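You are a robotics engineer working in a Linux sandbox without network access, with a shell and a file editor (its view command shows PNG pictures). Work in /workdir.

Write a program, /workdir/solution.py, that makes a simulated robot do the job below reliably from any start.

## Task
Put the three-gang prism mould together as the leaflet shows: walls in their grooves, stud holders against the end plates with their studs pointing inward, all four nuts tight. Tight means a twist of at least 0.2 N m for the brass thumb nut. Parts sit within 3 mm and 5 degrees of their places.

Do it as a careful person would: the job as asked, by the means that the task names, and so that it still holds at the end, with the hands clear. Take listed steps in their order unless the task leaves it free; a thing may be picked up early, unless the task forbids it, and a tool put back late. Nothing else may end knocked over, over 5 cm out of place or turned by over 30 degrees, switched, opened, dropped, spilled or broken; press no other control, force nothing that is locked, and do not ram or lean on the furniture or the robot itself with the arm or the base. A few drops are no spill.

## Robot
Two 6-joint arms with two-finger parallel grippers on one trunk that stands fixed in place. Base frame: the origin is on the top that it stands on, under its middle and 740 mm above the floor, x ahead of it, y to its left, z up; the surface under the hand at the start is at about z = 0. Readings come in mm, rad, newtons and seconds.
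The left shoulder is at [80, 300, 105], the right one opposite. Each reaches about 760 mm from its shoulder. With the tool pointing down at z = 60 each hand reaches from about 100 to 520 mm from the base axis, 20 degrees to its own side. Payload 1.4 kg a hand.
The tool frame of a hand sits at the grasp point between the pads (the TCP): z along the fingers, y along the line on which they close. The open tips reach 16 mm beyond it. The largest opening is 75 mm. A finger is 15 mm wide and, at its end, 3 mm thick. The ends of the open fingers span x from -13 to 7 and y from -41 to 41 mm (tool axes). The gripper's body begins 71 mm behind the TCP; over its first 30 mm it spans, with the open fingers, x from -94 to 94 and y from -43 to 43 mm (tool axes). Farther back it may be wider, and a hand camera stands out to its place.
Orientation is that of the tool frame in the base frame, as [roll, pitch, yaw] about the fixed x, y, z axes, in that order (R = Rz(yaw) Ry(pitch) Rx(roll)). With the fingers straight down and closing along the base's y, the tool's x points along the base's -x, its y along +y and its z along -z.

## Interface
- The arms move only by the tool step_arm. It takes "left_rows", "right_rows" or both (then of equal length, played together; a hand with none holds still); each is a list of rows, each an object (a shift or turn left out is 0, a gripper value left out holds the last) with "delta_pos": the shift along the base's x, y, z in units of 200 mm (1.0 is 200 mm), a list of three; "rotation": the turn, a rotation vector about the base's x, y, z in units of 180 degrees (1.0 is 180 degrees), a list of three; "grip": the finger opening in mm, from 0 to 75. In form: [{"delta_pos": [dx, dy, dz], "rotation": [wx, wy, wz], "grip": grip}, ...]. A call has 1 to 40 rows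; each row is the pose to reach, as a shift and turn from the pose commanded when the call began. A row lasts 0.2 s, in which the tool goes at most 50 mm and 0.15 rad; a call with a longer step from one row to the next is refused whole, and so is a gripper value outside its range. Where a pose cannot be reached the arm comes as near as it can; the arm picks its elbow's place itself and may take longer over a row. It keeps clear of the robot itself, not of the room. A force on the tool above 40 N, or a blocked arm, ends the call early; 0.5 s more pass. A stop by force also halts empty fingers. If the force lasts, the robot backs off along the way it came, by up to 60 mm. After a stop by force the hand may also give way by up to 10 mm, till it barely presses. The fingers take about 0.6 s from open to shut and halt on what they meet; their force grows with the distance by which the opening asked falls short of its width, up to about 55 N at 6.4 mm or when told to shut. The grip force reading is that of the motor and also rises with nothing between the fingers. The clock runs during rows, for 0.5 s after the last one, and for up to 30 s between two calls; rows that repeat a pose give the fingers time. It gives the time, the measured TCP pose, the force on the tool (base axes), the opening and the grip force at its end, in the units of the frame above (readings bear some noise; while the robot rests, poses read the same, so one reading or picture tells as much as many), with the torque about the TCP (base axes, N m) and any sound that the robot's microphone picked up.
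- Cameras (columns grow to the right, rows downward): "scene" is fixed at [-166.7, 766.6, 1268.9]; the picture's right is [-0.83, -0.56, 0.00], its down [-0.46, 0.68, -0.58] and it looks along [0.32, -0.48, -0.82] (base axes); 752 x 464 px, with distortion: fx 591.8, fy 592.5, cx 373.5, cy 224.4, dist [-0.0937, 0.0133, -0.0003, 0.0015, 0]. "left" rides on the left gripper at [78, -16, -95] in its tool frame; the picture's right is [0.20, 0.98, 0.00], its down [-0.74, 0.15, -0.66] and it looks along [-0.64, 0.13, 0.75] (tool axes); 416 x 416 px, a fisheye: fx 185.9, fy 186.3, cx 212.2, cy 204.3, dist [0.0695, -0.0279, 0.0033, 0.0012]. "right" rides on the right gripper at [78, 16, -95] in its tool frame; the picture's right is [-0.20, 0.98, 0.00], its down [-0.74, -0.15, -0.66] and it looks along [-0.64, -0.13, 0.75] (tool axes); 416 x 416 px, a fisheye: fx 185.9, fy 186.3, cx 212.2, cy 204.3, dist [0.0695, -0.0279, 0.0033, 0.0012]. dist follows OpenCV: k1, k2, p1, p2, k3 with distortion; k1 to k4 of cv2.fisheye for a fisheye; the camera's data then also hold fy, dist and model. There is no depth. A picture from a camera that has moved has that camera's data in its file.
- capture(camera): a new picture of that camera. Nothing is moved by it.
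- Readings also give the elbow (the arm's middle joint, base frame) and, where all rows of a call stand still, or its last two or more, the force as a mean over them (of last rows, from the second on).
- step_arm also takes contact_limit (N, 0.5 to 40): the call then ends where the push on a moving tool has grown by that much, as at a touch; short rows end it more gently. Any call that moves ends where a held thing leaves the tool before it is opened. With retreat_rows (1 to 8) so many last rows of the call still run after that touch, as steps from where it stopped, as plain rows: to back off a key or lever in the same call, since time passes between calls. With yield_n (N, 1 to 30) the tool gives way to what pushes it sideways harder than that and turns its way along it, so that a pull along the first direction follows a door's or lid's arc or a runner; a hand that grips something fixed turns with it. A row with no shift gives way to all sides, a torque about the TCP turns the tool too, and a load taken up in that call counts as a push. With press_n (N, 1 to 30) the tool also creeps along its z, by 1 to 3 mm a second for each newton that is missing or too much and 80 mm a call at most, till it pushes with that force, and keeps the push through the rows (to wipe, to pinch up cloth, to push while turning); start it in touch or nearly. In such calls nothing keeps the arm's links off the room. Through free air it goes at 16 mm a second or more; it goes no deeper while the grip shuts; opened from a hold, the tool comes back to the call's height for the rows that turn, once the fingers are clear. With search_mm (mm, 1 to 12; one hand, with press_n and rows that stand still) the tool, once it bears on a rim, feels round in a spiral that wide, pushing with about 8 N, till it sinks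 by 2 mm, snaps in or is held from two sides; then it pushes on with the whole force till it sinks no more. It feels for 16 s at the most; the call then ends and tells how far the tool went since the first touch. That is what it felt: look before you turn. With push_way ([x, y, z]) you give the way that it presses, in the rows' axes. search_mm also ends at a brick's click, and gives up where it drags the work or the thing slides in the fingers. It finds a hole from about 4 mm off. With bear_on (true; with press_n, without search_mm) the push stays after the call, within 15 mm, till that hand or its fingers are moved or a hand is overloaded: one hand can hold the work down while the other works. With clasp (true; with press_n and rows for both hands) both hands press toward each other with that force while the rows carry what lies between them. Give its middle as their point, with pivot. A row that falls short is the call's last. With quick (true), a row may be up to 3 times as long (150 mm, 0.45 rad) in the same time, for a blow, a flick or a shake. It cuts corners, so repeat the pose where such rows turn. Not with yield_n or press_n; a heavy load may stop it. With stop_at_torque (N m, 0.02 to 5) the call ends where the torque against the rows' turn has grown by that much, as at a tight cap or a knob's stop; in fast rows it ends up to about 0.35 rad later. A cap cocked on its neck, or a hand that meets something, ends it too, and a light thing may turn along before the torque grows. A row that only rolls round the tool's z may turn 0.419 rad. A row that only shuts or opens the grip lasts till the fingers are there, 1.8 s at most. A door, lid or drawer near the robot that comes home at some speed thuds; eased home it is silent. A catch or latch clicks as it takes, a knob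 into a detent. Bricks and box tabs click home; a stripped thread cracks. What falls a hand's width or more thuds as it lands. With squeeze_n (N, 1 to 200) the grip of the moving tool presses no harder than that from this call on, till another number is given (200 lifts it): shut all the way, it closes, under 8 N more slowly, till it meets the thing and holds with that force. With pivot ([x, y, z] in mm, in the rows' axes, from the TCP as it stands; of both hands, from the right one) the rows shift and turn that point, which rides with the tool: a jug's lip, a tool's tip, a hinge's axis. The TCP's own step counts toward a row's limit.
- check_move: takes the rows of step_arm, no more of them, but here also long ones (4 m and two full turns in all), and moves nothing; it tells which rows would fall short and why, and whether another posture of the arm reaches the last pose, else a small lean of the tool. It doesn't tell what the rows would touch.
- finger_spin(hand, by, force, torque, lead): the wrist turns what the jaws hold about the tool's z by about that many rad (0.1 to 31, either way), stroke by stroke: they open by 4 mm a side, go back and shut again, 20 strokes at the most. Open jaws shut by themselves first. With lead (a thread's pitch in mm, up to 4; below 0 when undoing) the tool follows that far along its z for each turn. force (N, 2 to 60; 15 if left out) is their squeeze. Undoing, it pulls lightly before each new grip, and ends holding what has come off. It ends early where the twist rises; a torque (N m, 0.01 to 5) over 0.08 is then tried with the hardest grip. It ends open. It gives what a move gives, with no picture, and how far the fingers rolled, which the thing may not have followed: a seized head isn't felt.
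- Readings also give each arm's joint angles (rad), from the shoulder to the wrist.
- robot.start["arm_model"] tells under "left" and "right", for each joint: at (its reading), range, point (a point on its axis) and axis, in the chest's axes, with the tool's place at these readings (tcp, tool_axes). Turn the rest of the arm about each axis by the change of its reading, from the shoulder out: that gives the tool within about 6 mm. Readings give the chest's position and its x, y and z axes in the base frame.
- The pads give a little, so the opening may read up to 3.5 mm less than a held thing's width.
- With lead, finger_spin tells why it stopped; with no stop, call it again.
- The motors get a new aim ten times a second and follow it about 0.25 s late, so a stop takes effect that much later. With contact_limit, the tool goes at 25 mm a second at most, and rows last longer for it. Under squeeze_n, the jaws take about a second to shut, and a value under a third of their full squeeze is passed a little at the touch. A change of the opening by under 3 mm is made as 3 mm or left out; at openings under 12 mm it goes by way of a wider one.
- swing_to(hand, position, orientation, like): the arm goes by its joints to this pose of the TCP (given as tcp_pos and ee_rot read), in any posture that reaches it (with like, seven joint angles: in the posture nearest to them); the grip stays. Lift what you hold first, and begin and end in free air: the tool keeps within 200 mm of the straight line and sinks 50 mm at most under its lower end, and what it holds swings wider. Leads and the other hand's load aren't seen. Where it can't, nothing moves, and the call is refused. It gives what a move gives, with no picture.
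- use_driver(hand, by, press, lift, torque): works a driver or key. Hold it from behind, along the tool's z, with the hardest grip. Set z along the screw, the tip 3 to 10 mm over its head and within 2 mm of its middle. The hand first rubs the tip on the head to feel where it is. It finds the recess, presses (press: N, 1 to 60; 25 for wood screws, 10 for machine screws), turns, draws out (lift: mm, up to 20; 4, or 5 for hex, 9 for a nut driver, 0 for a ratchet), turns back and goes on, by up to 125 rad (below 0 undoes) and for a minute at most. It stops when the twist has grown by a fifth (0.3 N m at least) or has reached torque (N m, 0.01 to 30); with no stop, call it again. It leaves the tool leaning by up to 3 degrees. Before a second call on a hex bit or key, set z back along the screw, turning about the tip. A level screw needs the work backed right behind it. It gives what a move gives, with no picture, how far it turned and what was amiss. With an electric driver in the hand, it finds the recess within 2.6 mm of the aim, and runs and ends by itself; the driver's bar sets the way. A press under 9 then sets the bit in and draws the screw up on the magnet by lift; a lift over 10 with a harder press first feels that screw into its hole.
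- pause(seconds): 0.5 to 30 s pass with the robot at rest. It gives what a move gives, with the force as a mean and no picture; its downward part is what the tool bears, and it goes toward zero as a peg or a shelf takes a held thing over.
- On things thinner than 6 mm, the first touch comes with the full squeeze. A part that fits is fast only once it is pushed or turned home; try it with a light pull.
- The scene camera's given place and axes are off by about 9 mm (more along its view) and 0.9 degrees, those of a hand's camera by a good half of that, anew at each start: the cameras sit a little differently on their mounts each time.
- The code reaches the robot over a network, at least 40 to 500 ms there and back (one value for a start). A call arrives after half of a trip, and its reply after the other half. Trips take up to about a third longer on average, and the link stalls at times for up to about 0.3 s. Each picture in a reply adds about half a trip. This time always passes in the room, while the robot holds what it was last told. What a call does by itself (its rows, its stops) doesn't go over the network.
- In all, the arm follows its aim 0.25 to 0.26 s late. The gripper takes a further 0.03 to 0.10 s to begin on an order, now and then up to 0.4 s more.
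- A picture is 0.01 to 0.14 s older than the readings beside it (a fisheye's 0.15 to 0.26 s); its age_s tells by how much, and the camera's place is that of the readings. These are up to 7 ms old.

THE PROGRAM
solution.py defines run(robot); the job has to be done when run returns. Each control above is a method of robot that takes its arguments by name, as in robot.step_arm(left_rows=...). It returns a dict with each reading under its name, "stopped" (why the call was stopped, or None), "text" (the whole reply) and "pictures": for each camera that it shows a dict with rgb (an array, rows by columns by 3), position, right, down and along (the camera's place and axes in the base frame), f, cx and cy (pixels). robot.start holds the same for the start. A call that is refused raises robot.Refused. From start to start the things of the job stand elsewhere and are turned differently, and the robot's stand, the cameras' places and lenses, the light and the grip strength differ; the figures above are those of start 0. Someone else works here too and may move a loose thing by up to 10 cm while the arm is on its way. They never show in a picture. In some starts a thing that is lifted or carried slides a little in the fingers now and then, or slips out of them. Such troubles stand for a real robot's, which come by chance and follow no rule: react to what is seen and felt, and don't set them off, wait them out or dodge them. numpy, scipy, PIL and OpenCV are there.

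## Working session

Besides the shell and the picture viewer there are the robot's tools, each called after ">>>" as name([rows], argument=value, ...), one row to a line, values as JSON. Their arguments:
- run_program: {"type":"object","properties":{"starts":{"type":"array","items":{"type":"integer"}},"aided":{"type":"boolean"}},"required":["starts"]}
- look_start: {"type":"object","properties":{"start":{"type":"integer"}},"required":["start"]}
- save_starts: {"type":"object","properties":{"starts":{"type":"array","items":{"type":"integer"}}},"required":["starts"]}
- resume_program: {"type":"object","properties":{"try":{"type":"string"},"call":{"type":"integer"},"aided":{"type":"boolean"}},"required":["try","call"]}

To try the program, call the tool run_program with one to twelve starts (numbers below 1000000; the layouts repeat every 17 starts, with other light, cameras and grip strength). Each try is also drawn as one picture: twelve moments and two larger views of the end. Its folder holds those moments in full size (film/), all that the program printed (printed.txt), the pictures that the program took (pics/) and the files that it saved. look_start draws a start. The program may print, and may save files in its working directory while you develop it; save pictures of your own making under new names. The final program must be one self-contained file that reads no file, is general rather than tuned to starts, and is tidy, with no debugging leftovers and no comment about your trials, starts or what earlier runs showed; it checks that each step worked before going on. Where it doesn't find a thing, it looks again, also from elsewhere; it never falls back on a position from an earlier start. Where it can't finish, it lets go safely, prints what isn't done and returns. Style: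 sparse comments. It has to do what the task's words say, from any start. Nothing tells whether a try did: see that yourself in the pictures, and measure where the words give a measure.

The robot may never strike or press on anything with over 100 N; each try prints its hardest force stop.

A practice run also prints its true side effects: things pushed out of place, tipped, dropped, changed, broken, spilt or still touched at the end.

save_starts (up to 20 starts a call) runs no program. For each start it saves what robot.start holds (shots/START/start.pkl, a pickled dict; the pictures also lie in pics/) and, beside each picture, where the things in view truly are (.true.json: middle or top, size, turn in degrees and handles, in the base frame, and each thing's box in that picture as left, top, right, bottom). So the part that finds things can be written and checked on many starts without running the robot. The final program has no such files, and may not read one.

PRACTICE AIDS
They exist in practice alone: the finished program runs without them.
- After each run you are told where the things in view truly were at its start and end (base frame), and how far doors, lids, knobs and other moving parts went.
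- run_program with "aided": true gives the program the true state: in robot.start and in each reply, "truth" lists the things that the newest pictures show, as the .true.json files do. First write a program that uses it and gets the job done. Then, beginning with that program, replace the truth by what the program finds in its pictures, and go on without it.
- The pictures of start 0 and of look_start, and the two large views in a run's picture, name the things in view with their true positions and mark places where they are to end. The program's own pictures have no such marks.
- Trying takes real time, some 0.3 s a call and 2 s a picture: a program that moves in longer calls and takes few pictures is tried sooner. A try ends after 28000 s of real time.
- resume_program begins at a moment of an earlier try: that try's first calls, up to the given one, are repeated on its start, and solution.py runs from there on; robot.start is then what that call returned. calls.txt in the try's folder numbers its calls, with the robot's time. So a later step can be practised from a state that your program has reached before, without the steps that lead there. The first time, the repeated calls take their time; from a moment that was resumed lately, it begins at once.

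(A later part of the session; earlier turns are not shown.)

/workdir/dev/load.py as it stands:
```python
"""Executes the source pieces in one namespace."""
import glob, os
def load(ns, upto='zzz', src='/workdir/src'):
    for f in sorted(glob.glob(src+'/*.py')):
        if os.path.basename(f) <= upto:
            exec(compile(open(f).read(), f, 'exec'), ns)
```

```bash
cd /workdir; cat src/g_handle.py
```

```text
# ---------------------------------------------------------------- taking hold and letting go

def height_over(kind, pose, tool):
    """How far the tool must rise for its fingertips to be well over the part."""
    tips = apply(tool, [(x, 0, z) for x, _, z in FINGER_OUTLINE])[:, 2].min()
    return apply(pose, corners_of(kind))[:, 2].max() - tips + 11


def gripped(kind, held):
    """The pose near this one in which the part lies square between the pads."""
    middle, R = apply(held, middle_of(kind)), held[:3, :3]
    face = R[:, np.argmax(np.abs(R[1]))]
    face = unit(Y - R[:, 2] * R[1, 2]) if kind == "nut" else face * np.sign(face[1])
    return frame(middle * (1, 0, 1), rot(np.cross(face, Y)) @ R) @ frame(-middle_of(kind))


class Handler(Survey):
    def reach(self, arm, T, speed=80.0, tries=3, within=0.8):
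        """Brings the tool straight to a nearby pose, making up for friction."""
        goal = arm.solve(T)[0]
        lever = np.linalg.norm(arm.chain.jacobian(goal)[:3], axis=0) + 90
        for _ in range(tries):
            miss = goal - arm.q
            way, drag = np.sign(miss), arm.drag(goal)
            off = np.abs(miss) * lever > within / 2
            if np.abs(miss * lever).max() < within:
                break
            if np.abs(miss * lever).max() > 12:
                path = arm.solve(np.array([blend(arm.pose(), T, t) for t in (0.25, 0.5, 0.75, 1)]))[0]
                arm.glide(arm.aim_for(path) + 0.9 * drag * way * off, speed, rest=1)
            else:
                lag = (arm.aim - arm.aim_for(arm.q)) * way
                arm.play([arm.aim + off * (miss + way * np.where(lag > 0.6 * drag, 0, 0.9 * drag - lag))] * 2)
        log("  reach", gap(arm.pose(), T) / (1, 1, 1, DEG, DEG, DEG))  # dbg

    def lift(self, arm, rise, speed=80.0):
        self.reach(arm, arm.pose(self.raised(arm, arm.q, arm.pose()[2, 3] + rise)), speed, tries=1)

    def sight(self, arm, part, view, last, spread):
        """A resting part's pose as this arm sees it."""
        for widen in (1, 3):
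            fit = Fit([view], [(part.shape, last)], widen * spread, apply(last, middle_of(part.kind)), self.scenery(part), seek=4)
            show("sight " + part.kind, view, fit)  # dbg
            log("sight", part.kind, fit.nudge[:3], fit.nudge[3:] / DEG, fit.support, fit.seen)  # dbg
            if fit.support > 0.6 and fit.seen > 15:
                return fit.moved(last)
        self.lose(part)
        raise Trouble("the %s is not where it was" % KINDS[part.kind].name)

    def pick(self, arm, part, grasp, width):
        """Takes hold of a part and lifts it a little, unless a close look at it calls for another plan."""
        planned = part.pose
        over = Z * height_over(part.kind, planned, planned @ grasp)
        room = lambda: room_for(hand_balls(arm.name, width + 8), (part.pose @ grasp)[None], self.obstacles(part), False)[0]
        arm.grip(width + 8 + 2 * np.clip(room() - 3, 0, 8))
        self.travel(arm, arm.solve(shifted(planned @ grasp, over + 12 * Z))[0])
        view = self.look(arm)
        if not self.review(view, apply(planned, middle_of(part.kind)), part):
            return
        if room() < 0.5 or arm.solve(part.pose @ grasp)[1] < 0.02:
            return
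        if arm.opening > width + 11 + 2 * max(room() - 3, 0):
            arm.grip(width + 8 + 2 * max(room() - 3, 0))
        lean = 3 if part.kind == "holder" else 0.8
        seen = self.sight(arm, part, view, part.pose, prior((3, 3, 3.5), (lean, lean, 2)))
        self.reach(arm, shifted(seen @ grasp, over), tries=1)
        seen = self.sight(arm, part, self.look(arm), seen, prior(2, (0.8, 0.8, 1)))
        for _ in range(2):
            self.reach(arm, seen @ grasp, within=1.5)
            seen = self.sight(arm, part, self.look(arm), seen, prior(1.8, 0.8))
            log("before closing", gap(arm.pose(), seen @ grasp)[:3])  # dbg
            if np.linalg.norm(gap(arm.pose(), seen @ grasp)[:3]) < 3:
                break
        held = inv(arm.pose()) @ seen
        arm.grip(0)
        log("closed", arm.width, arm.reply[arm.name + "_grasp_force"])  # dbg
        if not -3 < arm.width - width < 1.5:
            arm.grip(max(arm.width, width) + 8)
            self.lose(part)
            raise Trouble("the fingers missed the %s" % KINDS[part.kind].name)
        arm.take(part, gripped(part.kind, held))
        part.handled = True
        self.lift(arm, 25, 50)
        self.sight_held(arm, self.look(arm))

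    def sight_held(self, arm, view):
        """Finds how the part lies in the fingers, in which it may have slid."""
        part, tool = arm.part, arm.pose()
        if arm.width < 3:
            raise Trouble("the %s has left the fingers" % KINDS[part.kind].name)
        R, start = np.kron(np.eye(2), tool[:3, :3]), tool @ arm.taken
        others = [(p.shape, p.pose) for p in self.mould() if p is not self.base]
        fit = Fit([view], [(part.shape, start)], R @ prior((2, 1, 2), (0.6, 1.5, 0.6)), tool[:3, 3], others)
        if fit.support < 0.75:
            wide = Fit([view], [(part.shape, start)], R @ prior((6, 1, 6), (0.6, 7, 0.6)), tool[:3, 3], others, seek=6)
            log("held wide", (R.T @ wide.nudge) / (1, 1, 1, DEG, DEG, DEG), wide.support, wide.merit, fit.merit)  # dbg
            if wide.merit > fit.merit + 0.1 and wide.support > 0.6:
                fit = wide
                arm.take(part, inv(tool) @ wide.moved(start))
        log("held", (R.T @ fit.nudge) / (1, 1, 1, DEG, DEG, DEG), fit.support, fit.seen, "at", arm.held[:3, 3])  # dbg
        show("held " + part.kind, view, fit)  # dbg
        if fit.support > 0.45:
            arm.held = inv(tool) @ fit.moved(start)
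        part.pose = tool @ arm.held
        return fit.support > 0.45

    def sight_mould(self, arm, view, last=None, slack=1.0, without=None):
        """The base plate's pose as this arm sees it; the mould is noted anew if it has been moved."""
        tool, start = arm.pose(), self.base.pose if last is None else last
        mould = [p for p in self.mould() if p is not without]
        others = self.scenery(*mould)

        def fitted(base, spread, seek):
            fit = Fit([view], [(p.shape, base @ inv(self.base.pose) @ p.pose) for p in mould], spread, tool[:3, 3], others, seek=seek)
            log("mould", fit.nudge[:3], fit.nudge[3:] / DEG, fit.support, fit.seen)  # dbg
            show("mould", view, fit)  # dbg
            return fit.support * (fit.seen > 30), fit.moved(base)

        loose = lambda base: joined(2 * ARM_SLACK, about(prior((8, 8, 0), (0, 0, 3)), base[:3, 3], tool[:3, 3]))
        support, seen = fitted(start, slack * ARM_SLACK, 3)
        if support < 0.6:
            support, seen = max((support, seen), fitted(start, loose(start), 8), key=lambda entry: entry[0])
        if support < 0.5:
            near = view.open - blot(view, view.open.copy(), start[None, :3, 3], 110)
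            for _, T in Hunt(view, "base", lambda _: 0, self.rng).run(view.open if not near.any() else near, count=5000)[:4]:
                T = T @ frame(turn=Z * np.pi * (T[:3, 0] @ start[:3, 0] < 0))
                support, seen = max((support, seen), fitted(T, loose(T), 5), key=lambda entry: entry[0])
        if support < 0.5:
            raise Trouble("the mould is not to be made out")
        d = gap(self.base.pose, seen)
        if np.linalg.norm(d[:2]) > 7 or abs(d[5]) > 2.5 * DEG:
            log("MOULD MOVED", d)  # dbg
            self.base.pose = flat_pose(seen[0, 3], seen[1, 3], 0, yaw_of(seen))
            for part in self.mould()[1:]:
                part.pose = self.base.pose @ part.seat
        return seen

    def offset(self, arm, seat, base=None, slack=1.0):
        """The base plate as the arm sees it, and how far the held part is from a seat on it."""
        view = self.look(arm)
        if not self.sight_held(arm, view) and base is None:
            raise Trouble("the %s is not to be made out in the fingers" % KINDS[arm.part.kind].name)
        base = self.sight_mould(arm, view, base, slack)
        d = gap(seat, inv(base) @ arm.pose() @ arm.held)
        log("OFFSET", d[:3], d[3:] / DEG, arm.force)  # dbg
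        return base, d

    def line_up(self, arm, seat, height):
        """Brings the held part just over the mouth of its seat, each time from the same side of every joint's friction."""
        for _ in range(3):
            self.travel(arm, arm.solve(shifted(self.base.pose @ seat, Z * (height + 18)) @ inv(arm.held))[0], 150)
            base, d = self.offset(arm, seat)
            if np.linalg.norm(d[:2]) < 12 and np.abs(d[3:]).max() < 4 * DEG:
                break
        tool = (base @ seat @ inv(arm.held))[None]
        if arm.solve(tool)[1][0] < 0 or room_for(hand_balls(arm.name, arm.width), self.base.pose @ inv(base) @ tool, self.obstacles(arm.part))[0] < -1.5:
            raise Blocked("the %s cannot be set in as it is held" % KINDS[arm.part.kind].name)
        J = arm.chain.jacobian(arm.q)
        side = np.array([1, np.sign(J[2, 1]), np.sign(J[2, 2]), -np.sign(J[2, 2]) * np.sign(J[3:, 2] @ J[3:, 3]),
                         -np.sign(J[:2, 0] @ J[:2, 4]), -np.sign(J[5, 0] * J[5, 5])])
        lag = -side * arm.drag(arm.q)
        for attempt in range(5):
            goal = arm.solve(base @ shifted(seat, Z * (height + (3.5 if attempt else 10))) @ inv(arm.held))[0]
            stroke = side * (2 * arm.drag(goal) + 0.013)
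            arm.play([arm.aim_for(goal) + lag + stroke * t for t in (1, 1, 0.6, 0.3, 0.1, 0, 0)])
            base, d = self.offset(arm, seat, base, 0.5)
            if d[2] > height + 1.5 or not attempt:
                lag = arm.aim - arm.aim_for(arm.q)
            if np.linalg.norm(d[:2]) + 80 * abs(d[5]) * (arm.part.kind != "nut") < 1.2 and d[2] < height + 7 and np.abs(d[3:5]).max() < 0.012:
                break
        return base, d

    def wiggle(self, arm, radius=4.5, turns=3):
        """Presses the held part lightly on what is under it while it goes round in a widening ring and yaws to and fro."""
        t = np.r_[np.zeros(3), np.linspace(0, 1, 11 * turns), 1]
        size = np.where(t % 1 > 0, 0.5 + 0.5 * t, 0)
        phase = 2 * np.pi * turns * t
        d = size[:, None] * np.c_[radius * np.cos(phase), radius * np.sin(phase), np.zeros((len(t), 3)), 0.016 * np.sin(1.4 * phase)]
        arm.press([arm.chain.inverse(nudged(arm.chain.forward(arm.aim), row))[0] for row in d], 1.5)

    def insert(self, arm, seat):
        """Lowers the held part all the way into a seat."""
        K = KINDS[arm.part.kind]
        for attempt in range(4):
            base, d = self.line_up(arm, seat, K.depth)
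            for push in range(3):
                self.wiggle(arm)
                before, (base, d) = min(d[2], K.depth), self.offset(arm, seat, base)
                log("RESULT", arm.part.kind, attempt, push, d[:3], d[3:] / DEG)  # dbg
                if d[2] < 3 and np.abs(d[3:5]).max() < (5 if arm.part.kind == "holder" else 2.5) * DEG:
                    return base
                if d[2] > before - 3:
                    break
                self.reach(arm, base @ shifted(seat, Z * (d[2] + 3)) @ inv(arm.held), tries=1)
            self.lift(arm, K.depth + 18 - d[2], 50)
        raise Trouble("the %s does not go in" % K.name)

    def let_go(self, arm, pose, seat=None, spare=10):
        part, rise = arm.part, height_over(arm.part.kind, arm.pose() @ arm.held, arm.pose())
        part.pose, part.seat = pose, seat
        arm.take(None, None)
        arm.grip(arm.width + spare)
        self.lift(arm, rise + 5)

    def set_down(self, arm, pose):
        """Stands the held part at a place, unless a look shows that this is not free."""
        part = arm.part
        self.travel(arm, arm.solve(shifted(pose, 22 * Z) @ inv(arm.held))[0], 150)
        view = self.look(arm)
        self.sight_held(arm, view)
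        if not self.review(view, pose[:3, 3]) or room_for(part_balls(part.kind, 0), shifted(pose, Z)[None], self.obstacles(part), False)[0] < 0.5:
            raise Blocked("the place for the %s is not free" % KINDS[part.kind].name)
        self.reach(arm, shifted(pose, 6 * Z) @ inv(arm.held), tries=2)
        arm.press([arm.aim] * 9, 3)
        T = arm.pose() @ arm.held
        log("set down", gap(pose, T) / (1, 1, 1, DEG, DEG, DEG))  # dbg
        self.let_go(arm, nudged(pose, gap(pose, T) * (1, 1, 0, 0, 0, 1)))

    # ------------------------------------------------------------ choosing arms and grasps

    def hold_table(self, part, pose, lift, spare):
        """The twins of a pose of the part, and for each arm, twin and grasp what it costs to hold the part so."""
        K, poses = KINDS[part.kind], twins(part.kind, pose)
        return poses, np.array([hold_costs(arm, poses[:, None] @ K.grasps, self.obstacles(part), lift, K.widths + spare) for arm in self.arms])

    def holds(self, part, pose, lift, spare):
        """For each arm and grasp, the least cost of holding the part at this pose, varied after setbacks, and the twin that goes with it."""
        poses, costs = self.hold_table(part, pose, lift, spare)
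        whim = self.setbacks * (self.rng.random() + self.rng.random((2, 1)) + self.rng.random(costs[:, 0].shape))
        return costs.min(1) + KINDS[part.kind].costs / 2 + whim, poses[costs.argmin(1)]

    def strokes(self, nut, pose):
        """For each arm and grasp, the longest clockwise turn of a nut at this pose, and the twin at which it starts."""
        poses, costs = self.hold_table(nut, pose, 20, 20)
        free, spans = costs < 1.2, np.zeros(costs.shape)
        run = free
        for step in range(1, 19):
            run = run & np.roll(free, step, 1)
            spans += run * 10 * DEG
        return spans.max(1), poses[(spans - 0.01 * np.minimum(costs, 9)).argmax(1)]

    def seat_holds(self, part, seat):
        K = KINDS[part.kind]
        if part.kind == "nut":
            spans, poses = self.strokes(part, self.base.pose @ seat)
            return np.where(spans > 1, 3 / np.maximum(spans, 1), np.inf) + K.costs, poses
        costs, poses = self.holds(part, self.base.pose @ seat, K.depth + 10, 5)
        return costs + 2 * K.costs, poses

    def spots(self, part, rest):
        """Poses in which a part can be put down on the table or on the bare base plate."""
        poses = [flat_pose(x, y, 0, yaw * DEG) for x in range(110, 520, 30) for y in range(-480, 481, 30) for yaw in range(0, 360, 20)]
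        if part.kind == "end":
            poses += [self.base.pose @ flat_pose(x, 0, PLATE, yaw * DEG) for x in (-30, 0, 30) for yaw in (70, 90, 110, 250, 270, 290)]
        poses, feet = np.array(poses), apply(rest, part_balls(part.kind, 0)[:, :3])
        feet = np.c_[feet, np.zeros(len(feet))][feet[:, 2] < 1][::3]
        poses = poses[self.on_bench(apply(poses, feet[:, :3]), 50).all(1)]
        room = np.concatenate([room_for(feet, chunk, self.obstacles(part, self.base), False) for chunk in np.array_split(poses, 20)])
        off_plate = room_for(feet, poses, [(self.base.shape.boxes, self.base.pose)], False)
        return poses[(room > 20) & ((off_plate > 20) | (poses[:, 2, 3] > 0))] @ rest

    def best_spot(self, part, rest, *legs):
        """Where to put a part down so that it costs least to hold it in one way, as (cost, arm, grasp, opening), of each leg."""
        def costs(poses, obstacles):
            return [np.array([cost + hold_costs(arm, poses @ grasp, obstacles, 45, opening) for cost, arm, grasp, opening in leg]) for leg in legs]

        spots = self.spots(part, rest)
        reach = sum(c.min(0) for c in costs(spots, None))
        order = np.argsort(reach)[:np.isfinite(reach).sum()]
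        for chosen in (order[:400:5], order[1::len(order) // 300 + 1]) if len(order) > 1 else ():
            tables = costs(spots[chosen], self.obstacles(part))
            total = sum(c.min(0) for c in tables)
            best = np.argmin(total)
            if np.isfinite(total[best]):
                return total[best], spots[chosen[best]], np.argmin(tables[0][:, best])
        return np.inf, None, 0

    def relay(self, part, here, starts, rest, onward):
        """The best move of a part to a place from which it can be taken on in one of the onward ways."""
        K = KINDS[part.kind]
        here = np.where(room_for(hand_balls("left", 30), rest @ K.grasps, []) > 1.2, here, np.inf)
        ways = [(a, g) for a in (0, 1) for g in np.argsort(here[a])[:6] if np.isfinite(here[a, g])]
        if not ways or not onward:
            return (np.inf,)
        cost, spot, first = self.best_spot(part, rest, [(here[a, g], self.arms[a], K.grasps[g], K.widths[g] + 8) for a, g in ways], onward)
        return cost + 4, part, starts[ways[first]], *ways[first], spot, False

    def plan(self, kind, seat):
        """The next move towards filling a seat: the part, the arm, the grasp's number, where it goes, and whether that is the seat."""
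        K, parts = KINDS[kind], [p for p in self.parts if p.kind == kind and p.seat is None]
        if not parts:
            return None
        there, goals = self.seat_holds(parts[0], seat)
        heres = sorted([(part, *self.holds(part, part.pose, 45, 8)) for part in parts], key=lambda entry: entry[1].min())
        options = []
        for part, here, starts in heres:
            a, g = np.unravel_index(np.argmin(here + there), here.shape)
            options.append((here[a, g] + there[a, g], part, starts[a, g], a, g, goals[a, g], True))
        onward = [(there[a, g], self.arms[a], K.grasps[g], K.widths[g] + 8) for a in (0, 1) for g in np.argsort(there[a])[:6] if there[a, g] < np.inf]
        for part, here, starts in heres[:3]:
            if min(option[0] for option in options) > here.min() + there.min() + 4:
                options.append(self.relay(part, here, starts, np.eye(4), onward))
        if kind == "holder" and min(option[0] for option in options) == np.inf:
            steep = K.grasps[(K.widths < 7) & (K.grasps[:, 2, 2] < -0.5)]
            onward = [(0, arm, inv(ON_BACK) @ twin @ grasp, 14) for arm in self.arms for twin in twins(kind, ON_BACK) for grasp in steep]
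            options += [self.relay(part, here, starts, ON_BACK, onward) for part, here, starts in heres[:2]]
        best = min(options, key=lambda option: option[0])
        if best[0] == np.inf:
            return None
        cost, part, part.pose, a, g, goal, final = best
        log("PLAN", kind, cost, self.arms[a].name, part.pose[:3, 3], K.grasps[g][:3, 2], goal[:3, 3], final, np.array([o[0] for o in options]))  # dbg
        return part, self.arms[a], g, goal, final
```

```bash
cd /workdir; cat src/h_job.py; cat dev/hooks.py dev/full.sh dev/res.sh dev/phys.py dev/build.py
```

```text
# ---------------------------------------------------------------- the job

# Torques at the hand (N m); both leave a margin over the nuts' 0.2 N m for the friction of the joints.
TIGHT, FIRM = 0.45, 0.35
LOOSE_HOLDER = frame((0, 10, 0))


class Stuck(Exception):
    """The job cannot go on."""


class Job(Handler):
    def place(self, arm, goal):
        """Puts the held part into its seat, given in the base plate's frame."""
        part = arm.part
        if part.kind == "nut":
            self.start_thread(arm, goal)
            return
        base, grasp = self.insert(arm, goal), inv(arm.held)
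        if part.kind == "holder":
            self.let_go(arm, self.base.pose @ goal, spare=6)
            self.pinch(arm, part, goal @ inv(LOOSE_HOLDER), grasp, base)
        else:
            self.let_go(arm, self.base.pose @ goal, goal)
        self.inspect(arm, part, base)

    def inspect(self, arm, part, base):
        """Checks by a look that a part that has been let go lies in its seat."""
        view = self.look(arm)
        base = self.sight_mould(arm, view, base, without=part)
        T, others = base @ part.seat, [(p.shape, base @ inv(self.base.pose) @ p.pose) for p in self.mould() if p is not part]
        fit = Fit([view], [(part.shape, T)], prior(1, 0.5), apply(T, middle_of(part.kind)), others)
        show("inspect", view, fit)  # dbg
        log("INSPECT", part.kind, fit.nudge[:3], fit.nudge[3:] / DEG, fit.support, fit.seen)  # dbg
        if fit.seen > 20 and fit.support < 0.3 or np.linalg.norm(fit.nudge[:3]) > 5:
            self.lose(part)
            raise Trouble("the %s does not lie in its seat" % KINDS[part.kind].name)

    def pinch(self, arm, holder, seat, grasp, base):
        """Draws a holder that stands in its bay against the end plate, by gripping both."""
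        tool = seat @ frame((0, -2, 0)) @ grasp
        arm.grip(44)
        for _ in range(2):
            self.reach(arm, shifted(base @ tool, 38 * Z), tries=2)
            base = self.sight_mould(arm, self.look(arm), base)
            self.reach(arm, base @ tool, within=1.5)
            arm.grip(0)
            log("PINCH", arm.width)  # dbg
            snug = 20 < arm.width < 22.8
            arm.grip(arm.width + 12 if snug else 44)
            self.lift(arm, 40)
            if snug:
                holder.pose, holder.seat = self.base.pose @ seat, seat
                return
        self.lose(holder)
        raise Trouble("a stud holder does not sit against its end plate")

    # ------------------------------------------------------------ nuts

    def arc(self, arm, nut, tool, axis, span):
        """Commands that screw the tool clockwise about an upright axis, as far as there is room, and the lead that friction asks for."""
        turns = np.linspace(0, span, int(span / 0.36) + 2)
        tools = np.array([shifted(turned(tool, axis, -Z * turn), -Z * turn / (2 * np.pi)) for turn in turns])
        path, room = arm.solve(tools)
        free = (room > 0.06) & (room_for(hand_balls(arm.name, 26), tools, self.obstacles(nut, *self.mould())) > 0)
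        path = path[:max(2, np.argmin(np.r_[free[1:], False]) + 1)]
        return path, 0.8 * FRICTION * np.sign(np.gradient(path, axis=0))

    def start_thread(self, arm, seat):
        """Sets the held nut on its stud and turns it until a light pull shows that the thread has caught."""
        nut, depth = arm.part, KINDS["nut"].depth
        for attempt in range(4):
            base, d = self.line_up(arm, seat, depth)
            self.wiggle(arm, 2.5, 2)
            base, d = self.offset(arm, seat, base)
            log("RESULT nut", attempt, d[:3], d[3:] / DEG)  # dbg
            if np.linalg.norm(d[:2]) < 3 and d[2] < depth + 1 + attempt:
                path, lead = self.arc(arm, nut, shifted(arm.pose(), -1.3 * Z), apply(arm.pose() @ arm.held, middle_of("nut")), 3.1)
                arm.play(np.vstack([path + lead, path[-1]]), quick=True)
                low, rest = arm.pose()[2, 3], arm.aim
                up = arm.solve(shifted(arm.pose(), 6 * Z))[0]
                arm.play([up + FRICTION * np.sign(up - arm.q)] * 2)
                log("PULL", arm.pose()[2, 3] - low, arm.force, len(path))  # dbg
                if arm.pose()[2, 3] - low < 3:
                    arm.play([rest] * 2)
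                    self.let_go(arm, self.base.pose @ seat, seat, 16)
                    return
            self.lift(arm, 18, 50)
        raise Trouble("a thumb nut does not catch its thread")

    def nut_height(self, arm, nut, base):
        """The base plate as the arm sees it, and how far a nut on its stud is over the clamp bar."""
        view = self.look(arm)
        base = self.sight_mould(arm, view, base, without=nut)
        T = shifted(base @ nut.seat, 3 * Z)
        fit = Fit([view], [(nut.shape, T)], prior((0.3, 0.3, 3), 0), T[:3, 3], seek=4)
        show("nut", view, fit)  # dbg
        log("nut height", fit.nudge[:3] + (0, 0, 3), fit.support, fit.seen)  # dbg
        if fit.support < 0.45:
            self.lose(nut)
            raise Trouble("a thumb nut is not on its stud")
        return base, fit.nudge[2] + 3

    def twist(self, arm, axis):
        """The torque (N m) that the hand meets about an upright axis."""
        return arm.reply[arm.name + "_torque"][2] + np.cross(arm.pose()[:3, 3] - axis, arm.force)[2] / 1000

    def snug(self, arm, axis):
        """Turns a nut in small steps with a hard grip; True if it takes the wanted torque."""
        arm.grip(0)
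        tool, aim, angle, twists = arm.pose(), arm.aim - arm.q, 0.0, [0.0]
        while angle < 0.5 and twists[-1] < TIGHT:
            angle += 0.04 + 0.06 * ramp(twists[-1], 0.35, 0.1)
            arm.play([arm.solve(turned(tool, axis, -Z * angle))[0] + aim] * 2)
            twists.append(self.twist(arm, axis))
        log("SNUG", angle, np.array(twists), gap(tool, arm.pose())[5], arm.force, arm.width, arm.reply[arm.name + "_grasp_force"])  # dbg
        return max(twists) > FIRM and sorted(twists)[-2] > 0.7 * FIRM

    def tighten(self, nut, down=False):
        """Runs a nut down stroke by stroke, unless it is down, and makes it tight."""
        K = KINDS["nut"]
        spans, starts = self.strokes(nut, nut.pose)
        a, g = np.unravel_index(np.argmax(spans - K.costs + self.setbacks * self.rng.random(spans.shape) * (spans > 1)), spans.shape)
        arm, span, tool = self.arms[a], spans[a, g], inv(self.base.pose) @ starts[a, g] @ K.grasps[g]
        log("TIGHTEN", arm.name, span, K.grasps[g][:3, 2])  # dbg
        if span < 0.5:
            raise Trouble("a thumb nut is out of reach")
        arm.grip(44, 20)
        self.travel(arm, arm.solve(shifted(self.base.pose @ tool, 36 * Z))[0])
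        base, height = self.nut_height(arm, nut, None)
        for stroke in range(int(60 / span) + 4):
            if stroke % 5 == 0 or down:
                self.reach(arm, shifted(base @ tool, Z * max(height, 0)), tries=2)
                base, height = self.nut_height(arm, nut, base)
            axis, start = (base @ nut.seat)[:3, 3], shifted(base @ tool, Z * max(height, 0))
            if down and height < 2.5:
                self.reach(arm, start, tries=2)
                nut.tight = self.snug(arm, axis)
                arm.grip(44, 20)
                if nut.tight:
                    self.lift(arm, 36)
                    return
                self.reach(arm, start, 200, tries=1)
            path, lead = self.arc(arm, nut, start, axis, span)
            arm.play(arm.aim, 0)
            if not 22 < arm.width < 27:
                raise Trouble("the fingers missed a thumb nut")
            down = not arm.play(np.vstack([(path + lead)[1:], (path + lead)[-1]]), quick=True, stop_at_torque=0.15)
            log("STROKE", stroke, down, height, self.twist(arm, axis), arm.force, arm.width, len(path))  # dbg
            done = np.argmin(np.abs(path - arm.q).sum(1))
            arm.play(np.vstack([arm.aim, arm.aim, (path - lead)[done::-1]]), 44, quick=True)
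            height -= span / (2 * np.pi) * done / (len(path) - 1)
        raise Trouble("a thumb nut does not get tight")

    # ------------------------------------------------------------ the order of work, and what is done about troubles

    def occupant(self, kind, seat):
        return next((p for p in self.parts if p.kind == kind and p.seat is not None and
                     np.linalg.norm(apply(p.seat, middle_of(kind)) - apply(seat, middle_of(kind))) < 5), None)

    def filled(self, kind, seat):
        part = self.occupant(kind, seat)
        return part is not None and (part.tight or kind != "nut")

    def advance(self, kind, seat, down=False):
        """Makes one move towards filling a seat."""
        if self.occupant(kind, seat):
            self.tighten(self.occupant(kind, seat), down)
            return
        seat = seat @ LOOSE_HOLDER if kind == "holder" else seat
        move = self.plan(kind, seat)
        for _ in range(2):
            if not move:
                self.parts = [p for p in self.parts if p.kind not in KINDS or p.seat is not None]
                self.survey([])
                move = self.plan(kind, seat)
        if not move:
            raise Stuck("there is no %s in sight that can be brought to its place" % KINDS[kind].name)
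        part, arm, g, goal, final = move
        goal = inv(self.base.pose) @ goal if final else goal
        self.pick(arm, part, KINDS[kind].grasps[g], KINDS[kind].widths[g])
        if arm.part and final:
            self.place(arm, goal)
        elif arm.part:
            self.set_down(arm, goal)
        elif self.hints:
            self.search()

    def clear_hands(self):
        """Lifts the hands out of wherever they are, and stands down what they hold."""
        for arm in self.arms:
            if arm.part and arm.width < 3:
                arm.part.pose = arm.pose() @ arm.held
                self.lose(arm.part)
                arm.take(None, None)
            if not arm.part and arm.opening < arm.width - 3:
                arm.grip(arm.width + 10)
            if not arm.parked:
                low = apply(arm.pose(), self.balls(arm)[:, :3])[:, 2].min()
                self.lift(arm, max((85 if self.floor(arm.pose()[None, :2, 3])[0] >= PLATE else 55) - low, 5), 50)
            if arm.part:
                rest = ON_BACK if arm.part.kind == "holder" and abs(arm.held[2, 1]) > 0.85 else np.eye(4)
                grasp = inv(arm.held)
                under = max(2 - room_for(hand_balls(arm.name, arm.width + 10), (rest @ grasp)[None], [])[0], 0)
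                spot = self.best_spot(arm.part, rest, [(0, arm, shifted(grasp, under * rest[2, :3]), arm.width + 10)])[1]
                if spot is None:
                    raise Trouble("there is no place to put the %s down" % KINDS[arm.part.kind].name)
                self.set_down(arm, spot)

    def persist(self, step, done, tries):
        """Repeats a step until it is done, getting clear after each trouble."""
        trouble, self.setbacks = Trouble("a step does not come to an end"), 0
        for _ in range(tries):
            if done():
                return
            try:
                if self.upset and self.top:
                    self.clear_hands()
                    if self.hints:
                        self.search()
                self.upset = False
                step()
            except Trouble as caught:
                trouble, self.upset, self.setbacks = caught, True, self.setbacks + 1
                log("TROUBLE", caught)  # dbg
            checkpoint(self) if self.top else 0  # dbg
        if not done():
            raise Stuck(trouble)

    def prepare(self):
        self.fold_up()
        self.get_bearings()
        self.survey(self.views[:])

    def assemble(self):
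        for kind in KINDS:
            for seat in seats(kind):
                self.persist(lambda: self.advance(kind, seat), lambda: self.filled(kind, seat), 16)
        # Drawing down one end of a bar may ease the nut at its other end.
        for seat in seats("nut")[::2]:
            self.occupant("nut", seat).tight = False
            self.persist(lambda: self.advance("nut", seat, True), lambda: self.filled("nut", seat), 6)

    def withdraw(self):
        """Leaves both hands empty and clear of the work."""
        for _ in range(3):
            try:
                if self.top:
                    self.clear_hands()
                for arm in sorted(self.arms, key=lambda arm: arm.parked):
                    self.park(arm)
                return
            except Trouble:
                continue
        for arm in self.arms:
            if arm.part:
                for _ in range(2):
                    arm.press([arm.aim] * 30, 3)
                self.let_go(arm, arm.pose() @ arm.held)

    def work(self):
        try:
            self.persist(self.prepare, lambda: self.top and not self.unseen, 3)
            self.assemble()
        except Stuck as reason:
            print("The mould is not finished: %s." % reason)
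            for kind in KINDS:
                count = sum(not self.filled(kind, seat) for seat in seats(kind))
                if count:
                    print("Not in place%s: %d x %s" % (" and tight" * (kind == "nut"), count, KINDS[kind].name))
        else:
            print("The mould is put together and its four nuts are tight.")
        try:
            self.withdraw()
        except Trouble as trouble:
            print("The hands are not clear: %s." % trouble)


def run(robot):
    Job(robot).work()
# development hooks: logging, annotated pictures, checkpoints
import os, pickle, time, re
cv2.setNumThreads(1)
np.set_printoptions(precision=2, suppress=True, linewidth=200, legacy='1.25')
DEV = dict(calls=0, t=0.0, n=0, t0=time.time(), trace=[])
def fmt(a): return '%.2f' % a if isinstance(a, (float, np.floating)) else str(a)
def log(*a):
    with open('log.txt', 'a') as f: print('[%d %.0fs]' % (DEV['calls'], DEV['t']), *map(fmt, a), file=f)
def pack(view):
    d = {k: v for k, v in vars(view).items() if k not in ('image', 'fields', 'rgb', 'mask', 'clear', 'cache', 'open', 'colours')}
    d['rgb'] = cv2.imencode('.png', view.rgb)[1]; d['mask'] = cv2.imencode('.png', view.mask)[1]; d['clear'] = cv2.imencode('.png', view.clear)[1]; d['open'] = cv2.imencode('.png', view.open)[1]; return d
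def unpack(d):
    v = View.__new__(View); vars(v).update(d); v.rgb = cv2.imdecode(d['rgb'], 1); v.mask = cv2.imdecode(d['mask'], 0); v.clear = cv2.imdecode(d.get('clear', d['mask']), 0); v.hand = d.get('hand', []); v.open = cv2.imdecode(d.get('open', d['mask']), 0)
    v.image = v.rgb.astype(np.float32); v.fields = {}; v.colours = {}; v.cache = {}; return v
def show(tag, view, *fits, parts=(), **extra):
    os.makedirs('dbg', exist_ok=True); DEV['n'] += 1
    name = 'dbg/%04d_%s' % (DEV['calls'], tag.replace(' ', '_'))
    while os.path.exists(name + '.jpg'): name += '+'
    im = up(view.rgb, 2)
    for f in fits:
        for k, e in enumerate(f.edges):
            if e.view is view: draw_fit(im, f, 2, k)
    draw_parts(im, view, list(parts), 2)
    label(im, name[4:] + ' ' + ' '.join('%.2f/%d' % (f.support, f.seen) for f in fits))
    cv2.imwrite(name + '.jpg', im, [cv2.IMWRITE_JPEG_QUALITY, 88])
    pickle.dump(dict(view=pack(view), fits=[dict(f.args, nudge=f.nudge) for f in fits], **extra), open(name + '.pkl', 'wb'))
_fit_init = Fit.__init__
def _init(self, views, parts, spread, pivot, others=(), **kw):
    _fit_init(self, views, parts, spread, pivot, others, **kw)
    name = lambda s: next((k for k, v in SHAPES.items() if v is s), None)
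    self.args = dict(parts=[(name(s), T) for s, T in parts], spread=spread, pivot=pivot, others=[(name(s), T) for s, T in others], kw=kw)
Fit.__init__ = _init
class Spy:
    def __init__(s, robot): s._r = robot; s.start = robot.start; s.Refused = robot.Refused
    def __getattr__(s, k):
        f = getattr(s._r, k)
        def call(**kw):
            o = f(**kw); DEV['calls'] += 1; DEV['t'] = o.get('t', DEV['t'])
            if o.get('truth'): DEV['truth'] = o['truth']
            if o.get('stopped'): log('STOPPED', o['stopped'])
            extra = [l for l in o.get('text', '').split('\n') if l and not re.match(r'(t:|left_|right_|chest |left joints|right joints|truth|picture|\[image)', l)]
            if extra and k != 'capture': log('TEXT', ' | '.join(extra)[:600])
            return o
        return call
def checkpoint(job, views=False):
    r = job.robot; job.robot = None
    for a in job.arms: a.robot = None
    import copy
    state = dict(calls=DEV['calls'], arms=[{k: v for k, v in vars(a).items() if k not in ('chain', 'part', 'reply', 'view')} for a in job.arms],
                 holds=[job.parts.index(a.part) if a.part else None for a in job.arms],
                 parts=[{k: v for k, v in vars(p).items() if k != 'shape'} for p in job.parts],
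                 model=DEV['model'], views=[pack(v) for v in job.views] if views else [], rest={k: v for k, v in vars(job).items() if k not in ('robot', 'arms', 'parts', 'base', 'leaflet', 'sightings', 'views')})
    os.makedirs('ckpt', exist_ok=True); pickle.dump(state, open('ckpt/%d.pkl' % DEV['calls'], 'wb'))
    job.robot = r
    for a in job.arms: a.robot = r
    log('CHECKPOINT', DEV['calls'])
def restore(cls, robot, path):
    st = pickle.load(open(path, 'rb')); robot.start = dict(robot.start, **st['model']); DEV['model'] = st['model']
    job = cls(robot); DEV['calls'] = st['calls']; job.unseen = []; vars(job).update(st['rest']); job.views = [unpack(d) for d in st.get('views', [])]
    for d in st['parts']:
        p = Part(d['kind'], d['pose']); vars(p).update(d); job.parts.append(p)
    job.base = [p for p in job.parts if p.kind == 'base'][0]; job.leaflet = [p for p in job.parts if p.kind == 'leaflet'][0]
    for a, d, h in zip(job.arms, st['arms'], st['holds']):
        vars(a).update(d); a.robot = robot; a.view = View(pickle.load(open('/workdir/shots/0/start.pkl', 'rb'))['pictures'][a.name]); mask_hand(a.view, a.mount, 75); a.part = None if h is None else job.parts[h]
    return job
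def remember(robot): DEV['model'] = {k: v for k, v in robot.start.items() if k not in ('pictures', 'truth', 'text')}
def truth_world(job, things):
    for k, T, t in truth_parts(things):
        if k == 'base' and T[1, 0] < 0: T = T @ frame(turn=Z * np.pi)
        job.parts.append(Part(k, T))
    job.base = [p for p in job.parts if p.kind == 'base'][0]
    job.parts.append(Part('leaflet', job.base.pose @ frame((0, -125, 0), Z * np.pi) @ frame(turn=X * 60 * DEG) @ frame((0, 150, 0))))

def resume(cls, robot, run, call):
    b = restore(cls, Spy(robot), '/workdir/runs/%s/ckpt/%d.pkl' % (run, call))
    for a in b.arms: a.note(robot.start)
    return b
def refit(path, k=0, **kw):
    d = pickle.load(open(path, 'rb')); v = unpack(d['view']); f = d['fits'][k]; S = lambda l: [(SHAPES[n], T) for n, T in l]
    return v, Fit([v], S(f['parts']), f['spread'], f['pivot'], S(f['others']), **dict(f['kw'], **kw)), d
def offline(cls, run, call):
    class R: start = pickle.load(open('/workdir/shots/0/start.pkl', 'rb')); Refused = Exception
    globals()['log'] = lambda *a: print(*map(fmt, a))
    return restore(cls, R(), '/workdir/runs/%s/ckpt/%d.pkl' % (run, call))
#!/bin/bash
cat > /workdir/solution.py <<EOF
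exec(open('/workdir/dev/phys.py').read())
def run(robot):
    remember(robot); b = Job(Spy(robot))
    guarded(b, b.work)
EOF
#!/bin/bash
# res.sh run call [python statement]
cat > /workdir/solution.py <<EOF
exec(open('/workdir/dev/phys.py').read())
def run(robot):
    b = resume(Job, robot, '$1', $2)
    guarded(b, lambda: ${3:-b.assemble()})
EOF
exec(open('/workdir/dev/pre.py').read())
exec(open('/workdir/dev/hooks.py').read())
import traceback
def guarded(b, f):
    try: f()
    except Exception:
        log('CRASH', traceback.format_exc()); print(traceback.format_exc()[-400:]); checkpoint(b, True)
    log('END cpu', time.process_time(), 'real', time.time() - DEV['t0'])
import glob,sys
head='''"""Puts the three-gang prism mould together.

The arms are calibrated on the base plate, the bench is surveyed with the hand cameras, and each part is then picked,
lined up and set in by fitting its edges to close pictures. The order is end plates, walls, stud holders, bars, nuts.
"""
'''
body=''.join(l for f in sorted(glob.glob('/workdir/src/*.py')) for l in open(f) if not l.rstrip().endswith('# dbg'))
open(sys.argv[1] if len(sys.argv)>1 else '/workdir/solution.py','w').write(head+body)
```

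```bash
cd /workdir; ls runs | tail -8; ls runs/032; grep -l "left the fingers" -r runs/*/*/log.txt runs/*/log.txt 2>/dev/null; grep -hE "TROUBLE" runs/03[0-2]/*/log.txt | sed 's/\[.*\] //' | sort | uniq -c | sort -rn; cat dev/pre.py; ls dev
```

```text
029_start36
030_start34
030_start36
031_start34
032_start37
032_start38
032_start39
032_start40
import os; os.environ["OMP_NUM_THREADS"]=os.environ["OPENBLAS_NUM_THREADS"]="1"
import sys,pickle,time,glob,json; sys.path.insert(0,'/workdir/dev')
from load import load; load(globals())
exec(open('/workdir/dev/viz.py').read())
np.set_printoptions(precision=2,suppress=True,linewidth=200)
def nominal(n):
    s=1 if n=='right' else -1
    al=unit(np.array([-.643,-.133*s,.7545])); ri=unit(np.array([-.203*s,.979,0])); ri=unit(ri-al*(al@ri))
    return frame((78,16*s,-95),np.stack([ri,np.cross(al,ri),al],1))
def readpose(o,n): return frame(o[n+'_tcp_pos'],Rotation.from_euler('xyz',o[n+'_ee_rot']).as_matrix())
def fit_mount(pics,n):
    p=dict(pics[0]); p['rgb']=np.mean([q['rgb'] for q in pics],0); v=View(p); v.pose=nominal(n)
    f=Fit([v],[(finger_shape(75),np.eye(4))],prior(4.5,.3),(0,0,0),seek=6)
    return inv(f.moved(np.eye(4)))@nominal(n),f
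__pycache__
build.py
exp.py
full.sh
geo0.py
hooks.py
lg.sh
load.py
phys.py
pre.py
res.sh
sheet.py
truth.py
viz.pyls: cannot access 'runs/032': No such file or directory
grep: runs/03[0-2]/*/log.txt: No such file or directory
```

```bash
cd /workdir; grep -hE "TROUBLE|held wide" runs/0[23]*/log.txt | sed 's/\[[0-9]* [0-9]*s\] //' | cut -c1-70 | grep TROUBLE | sort | uniq -c | sort -rn; grep -n -B12 -A25 "left the fingers" runs/032_start39/log.txt | cut -c1-190 | head -80; cat dev/truth.py | head -40
```

```text
     12 TROUBLE no end plate can be brought to its place
     11 TROUBLE there is no place to put the thumb nut down
      4 TROUBLE the stud holder does not go in
      3 TROUBLE a stud holder does not sit against its end plate
      2 TROUBLE there is no free way for the left hand
      2 TROUBLE the right arm refused a move (row 1 steps farther than a row c
      1 TROUBLE the wall does not go in
      1 TROUBLE the stud holder is not where it was
      1 TROUBLE the stud holder cannot be set in as it is held
      1 TROUBLE stopped in row 7 (right hand): the held thing left the tool; t
      1 TROUBLE stopped in row 5 (left hand): the held thing left the tool; th
      1 TROUBLE a thumb nut does not catch its thread
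def layout_truth(s):
    th={}
    for c in ('scene','left','right'):
        j=json.load(open(f'/workdir/shots/{s%17}/pics/000_{c}.true.json'))
        for t in (j['things'] if isinstance(j,dict) else j): th[(t['name'],tuple(np.round(t['centre'])))]=t
    return truth_parts(th.values())
def truth_in(b,s):
    P=layout_truth(s); B=[T for k,T,t in P if k=='base'][0]
    if B[:3,0]@b.base.pose[:3,0]<0: B=B@frame(turn=Z*np.pi)
    M=b.base.pose@inv(B); return [(k,M@T,t) for k,T,t in P]
def last_ckpt(run): return max(int(os.path.basename(f)[:-4]) for f in glob.glob(f'/workdir/runs/{run}/ckpt/*.pkl'))
def open_run(run,cls=None,call=None): return offline(cls or Handler,run,call or last_ckpt(run)), int(run.split('start')[1])
def compare(b,s):
    P=truth_in(b,s); used=set(); out=[]
    for p in b.parts:
        if p.kind in('base','leaflet','rack'): continue
        c=apply(p.pose,middle_of(p.kind)); m=[(np.linalg.norm(apply(T,middle_of(k))[:2]-c[:2]),i) for i,(k,T,t) in enumerate(P) if k==p.kind]
        d,i=min(m,default=(99,0))
        if d>25: out.append('%s?(%d,%d)'%(p.kind,c[0],c[1])); continue
        used.add(i); dy=wrap(yaw_of(p.pose)-yaw_of(P[i][1]),2*np.pi if p.kind in('end','holder') else np.pi)/DEG*(p.kind!='nut')
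        out.append('%s %.0f/%.0f%s'%(p.kind[:2],d,dy,'' if p.pose[2,2]>.99 else ' tilt%s'%p.pose[2,:3].round(2)))
    print(' | '.join(out)); print('missing',{k:b.missing(k) for k in COUNTS if b.missing(k)},[(k,*T[:2,3].round(),t['centre'][2]) for i,(k,T,t) in enumerate(P) if i not in used and k!='base'])
```

```bash
cd /workdir; for r in $(grep -l "held thing left" runs/*/log.txt); do echo == $r; grep -B8 -A14 -m1 "held thing left" $r | cut -c1-260; done; ls runs | wc -l; for r in runs/0[23]*; do echo $r $(grep -c "^\[.*closed" $r/log.txt) $(grep -c "held wide" $r/log.txt); done
```

```text
== runs/014_start0/log.txt
[109 157s]   reach [ 0.27  0.17 -0.01] [-0.03  0.15  0.16] [-0.5  3.9 -2.9  1.6  0.5  2.4] [-6. -6.  6. -5.  0. -4.]
[110 157s] sight end [ 0.11  0.42 -1.37] [ 0.07  0.3  -0.02] 0.96 158.24
[111 159s]   reach [0.93 0.95 0.99] [ 0.1  -0.11  0.15] [-2.2  0.7 -5.4  2.1  0.9  0.4] [-2. 11.  4. -4.  1.  0.]
[112 160s]   reach [0.09 0.61 1.81] [ 0.15 -0.4   0.15] [-2.8 -9.2 -0.9  2.5  0.  -0.2] [ -3.   1. -10.  -4.   0.  -0.]
[113 162s]   reach [-0.25  0.06  0.2 ] [ 0.04 -0.12  0.03] [-0.8 -3.3  1.8 -0.7 -0.  -0.2] [ -6. -13.  -7.   6.  -0.  -0.]
[114 162s] sight end [ 0.19 -0.28 -0.64] [-0.05  0.15  0.04] 0.91 161.88
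[114 162s] before closing [-0.13 -0.17  0.93]
[115 163s] closed 13.90 54.70
[116 165s] STOPPED stopped in row 7 (left hand): the held thing left the tool; the commanded pose is now the measured one
[116 165s] TEXT stopped in row 7 (left hand): the held thing left the tool; the commanded pose is now the measured one
[116 165s]   reach [-1.03 -0.62 -8.65] [-0.58  1.02 -0.02] [ -1.3  25.1  17.8 -21.5  -3.2  -1.6] [  0.  16.  19. -18. -14.   1.]
[117 165s] held [-3.28 -2.    2.13] [-0.1  -0.36  0.07] 0.53 78.30 at [-3.07 -2.45 29.95]
[117 165s] route left 4 1.47
[121 174s] held [-1.28  0.34 -1.13] [0.02 0.37 0.02] 0.09 76.09 at [-4.16 -2.12 28.83]
[122 176s]   reach [  1.01   8.64 -14.81] [ 3.1  -0.02  0.14] [-2.  29.  15.4  8.  21.6 -0.1] [ 3. 44. 29. 10. 34. -2.]
[123 178s]   reach [ -0.22   6.92 -14.53] [ 2.75 -0.18 -0.32] [ 2.9 28.3 15.3  1.7 21.9 -3.1] [-2. 43. 28. 17. 35. -5.]
[125 181s] set down [-0.93 -7.05 -4.07 -0.04  0.01  0.01]
[127 184s]   reach [ 0.04 -0.77  2.34] [-0.54 -0.14  0.07] [ 0.1 -7.5  1.7 -4.  -1.4  1.4] [  0. -17.  -7.   2.  -1.   1.]
[127 184s] PLAN end 1.27 right [169.07 -67.05   0.  ] [ 0.1   0.   -0.99] [ 369.15 -127.83   10.  ] True 0.31
[128 186s] route left 2 1.50
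[129 190s] route right 2 5.11
[131 194s] sight end [ 2.   12.6  -0.23] [0.05 0.01 2.88] 0.28 143.05
== runs/023_start0/log.txt
[258 427s] held [ 0.49 -0.22  0.52] [ 0.01  0.75 -0.  ] 0.89 42.43 at [ 2.47 -0.49 18.23]
[258 427s] STROKE 9 [  3. -11.   5.   3.   8.  -7.] [0.0, 0.02, 0.04] [ 2.8 -2.9  1.7] 24.80 15.90 [97.53 49.84 62.98] [ 2.47 -0.49 18.23] 0.89
[264 439s] mould [-0.51 -0.73  0.34] [-0.64  0.28 -0.78] 0.84 348.08
[264 439s] held [-0.14  0.09  0.22] [ 0.02  0.16 -0.  ] 0.91 43.00 at [ 2.38 -0.41 18.44]
[264 439s] STROKE 10 [  5.  -9.   2.   7.   8. -12.] [-0.04, -0.04, 0.08] [-0.6 -2.4 -0.7] 25.00 16.10 [97.65 49.58 62.77] [ 2.38 -0.41 18.44] 0.91
[270 450s] mould [-0.22 -0.61  0.5 ] [-0.77  0.19 -1.1 ] 0.86 345.15
[270 450s] held [-0.08  0.13  0.77] [-0.03  0.05  0.  ] 0.91 43.00 at [ 2.31 -0.27 19.21]
[270 450s] STROKE 11 [  6. -11.   8.   3.   8. -22.] [0.06, 0.15, 0.22] [ 5.1 -5.7  1.4] 25.20 16.90 [97.79 49.4  62.71] [ 2.31 -0.27 19.21] 0.91
[274 459s] STOPPED stopped in row 7 (left hand): the held thing left the tool; the commanded pose is now the measured one
[274 459s] TEXT stopped in row 7 (left hand): the held thing left the tool; the commanded pose is now the measured one
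[276 460s] mould [-0.31 -0.1   0.1 ] [-0.39  0.33 -0.62] 0.79 386.29
[276 460s] held [ 3.39 -1.2   2.96] [ 0.05 -0.23 -0.01] 0.29 43.38 at [ 5.62 -1.48 22.18]
[276 460s] STROKE 12 [ 0.  0.  0. 15. -0. -2.] [-0.05, -0.08, -0.01] [ 0.6  0.9 -0.6] 0.00 2.30 [84.45 37.47 60.26] [ 5.62 -1.48 22.18] 0.29
== runs/025_start0/log.txt
[393 645s]   reach [1.42 0.32 0.01] [-0.06 -0.03  0.31] [ 3.2  4.4 -4.5 -0.6  0.7 -2.4] [ -2.  -9. -13.   6.   1.   4.]
[394 645s] sight holder [ 1.81 -0.33 -0.8 ] [0.2  0.24 0.14] 0.94 84.41
[394 645s] before closing [ 3.6  -0.09 -0.84]
[395 647s] closed 7.10 54.10
[396 648s]   reach [-0.56 -0.2   0.46] [ 0.01 -0.15 -0.08] [-1.5 -4.7  2.5 -0.3 -0.5 -0.1] [ -2. -15.  -7.   6.  -1.  -0.]
[397 648s] held [-0.16 -0.31  0.33] [ 0.28  1.29 -0.09] 0.86 65.65 at [ 2.73 -0.05 47.19]
[397 648s] CHECKPOINT 397
[397 648s] route right 4 0.30
[398 651s] STOPPED stopped in row 4 (right hand): the held thing left the tool; the commanded pose is now the measured one
[398 651s] TEXT stopped in row 4 (right hand): the held thing left the tool; the commanded pose is now the measured one
== runs/032_start39/log.txt
[273 559s] sight wall [ 0.48  2.62 -0.68] [ 0.19 -0.03  0.24] 0.99 77.12
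[276 564s]   reach [-0.51 -1.17  0.89  0.14  0.06 -0.32]
[277 564s] sight wall [ 0.49 -0.33 -0.19] [-0.26  0.31  0.16] 0.93 73.97
[277 564s] before closing [ 0.03 -1.46  0.7 ]
[278 565s] closed 9.80 56.20
[279 568s]   reach [-1.56 -0.31  3.23 -0.16 -0.14  0.12]
[280 568s] held [-0.09 -0.13 -0.05 -0.08 -0.48  0.01] 0.93 42.27 at [-1.52 -0.   27.69]
[280 568s] route left 4 1.50
[281 570s] STOPPED stopped in row 5 (left hand): the held thing left the tool; the commanded pose is now the measured one
[281 570s] TEXT stopped in row 5 (left hand): the held thing left the tool; the commanded pose is now the measured one
[282 572s] TROUBLE stopped in row 5 (left hand): the held thing left the tool; the commanded pose is now the measured one
[282 572s] CHECKPOINT 282
[282 572s] LOST wall [462.37 210.64 121.64]
[283 573s]   reach [ 0.22  0.44 -0.32  0.03  0.11  0.02]
[283 573s] route left 2 12.00
[285 575s] explore 9.64 15.00
[285 575s] found wall [456. 207.   0.]
[285 575s] weighed wall [0.95, 0.48, 0.5] 77.38 [456. 207.  -3.] -103 [-0.01 -0.    1.  ]
[285 575s] PLAN wall 4.72 left [455.9  207.21   0.  ] [ 0.1   0.   -0.99] [280.89 -37.02  10.  ] True [4.72]
[286 577s] route left 2 7.70
[288 584s] review wall True 0.85 [0.89] 68.91 [-1.05  3.88 -1.07]
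[288 584s] sight wall [-0.01  0.1  -1.35] [-0.47  0.26 -0.02] 0.99 68.64
[289 585s]   reach [-0.95 -1.69 -0.25 -0.07 -0.03 -0.07]
== runs/032_start40/log.txt
[661 1115s] review holder True 1.00 [0.62, 0.48] 78.76 [-0.77  0.24  0.99]
[661 1115s] sight holder [-0.04 -0.02  1.04] [ 0.71 -0.82 -0.02] 0.82 78.41
[662 1117s]   reach [ 0.84  0.43  0.35  0.17 -0.1  -0.21]
[663 1117s] sight holder [0.06 0.31 0.42] [ 0.17  0.1  -0.13] 0.81 84.55
[664 1118s]   reach [ 0.58  0.18 -0.09  0.04 -0.22 -0.07]
[665 1118s] sight holder [ 0.26 -1.02  0.48] [ 0.19  0.03 -0.33] 0.84 93.40
[665 1118s] before closing [ 0.84 -0.92  0.38]
[666 1120s] closed 7.40 52.40
[667 1122s] STOPPED stopped in row 7 (right hand): the held thing left the tool; the commanded pose is now the measured one
[667 1122s] TEXT stopped in row 7 (right hand): the held thing left the tool; the commanded pose is now the measured one
[668 1123s] TROUBLE stopped in row 7 (right hand): the held thing left the tool; the commanded pose is now the measured one
[668 1123s] CHECKPOINT 668
[668 1123s] LOST holder [ 227.86 -120.26   25.35]
[669 1124s]   reach [-0.41  0.83  0.43  0.11 -0.11  0.17]
[669 1124s] route right 2 1.50
[671 1126s] explore 10.79 17.00
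[671 1126s] found holder [ 234. -113.    0.]
[671 1126s] weighed holder [0.71, 0.42] 85.85 [ 234. -113.    0.] 57 [0.01 0.   1.  ]
[671 1126s] PLAN holder 4.40 right [ 362.03 -451.57    8.  ] [ 0.21  0.   -0.98] [ 426.55 -176.8    10.  ] True [4.4  5.43 6.04]
[672 1128s] route right 2 7.66
[674 1132s] review rack False 0.56 [0.39] 347.25 [-0.8  -0.3   1.83]
[674 1132s] review bar False 0.60 [0.85] 143.14 [ 1.52 -0.    1.95]
[674 1132s] review holder False 0.67 [0.71] 95.05 [ 1.56  1.36 -2.15]
46
runs/020_start0 6 0
runs/021_start0 0 0
runs/022_start0 0 0
runs/023_start0 0 0
runs/024_start0 8 0
runs/025_start0 4 0
runs/026_start18 0 0
runs/026_start20 0 0
runs/027_start18 0 0
runs/027_start20 0 0
runs/027_start30 0 0
runs/028_start18 0 0
runs/028_start20 0 0
runs/028_start29 0 0
runs/028_start31 0 0
runs/029_start34 0 0
runs/029_start36 0 0
runs/030_start34 1 0
runs/030_start36 1 0
runs/031_start34 24 30
runs/032_start37 16 2
runs/032_start38 16 6
runs/032_start39 20 2
runs/032_start40 18 3
```

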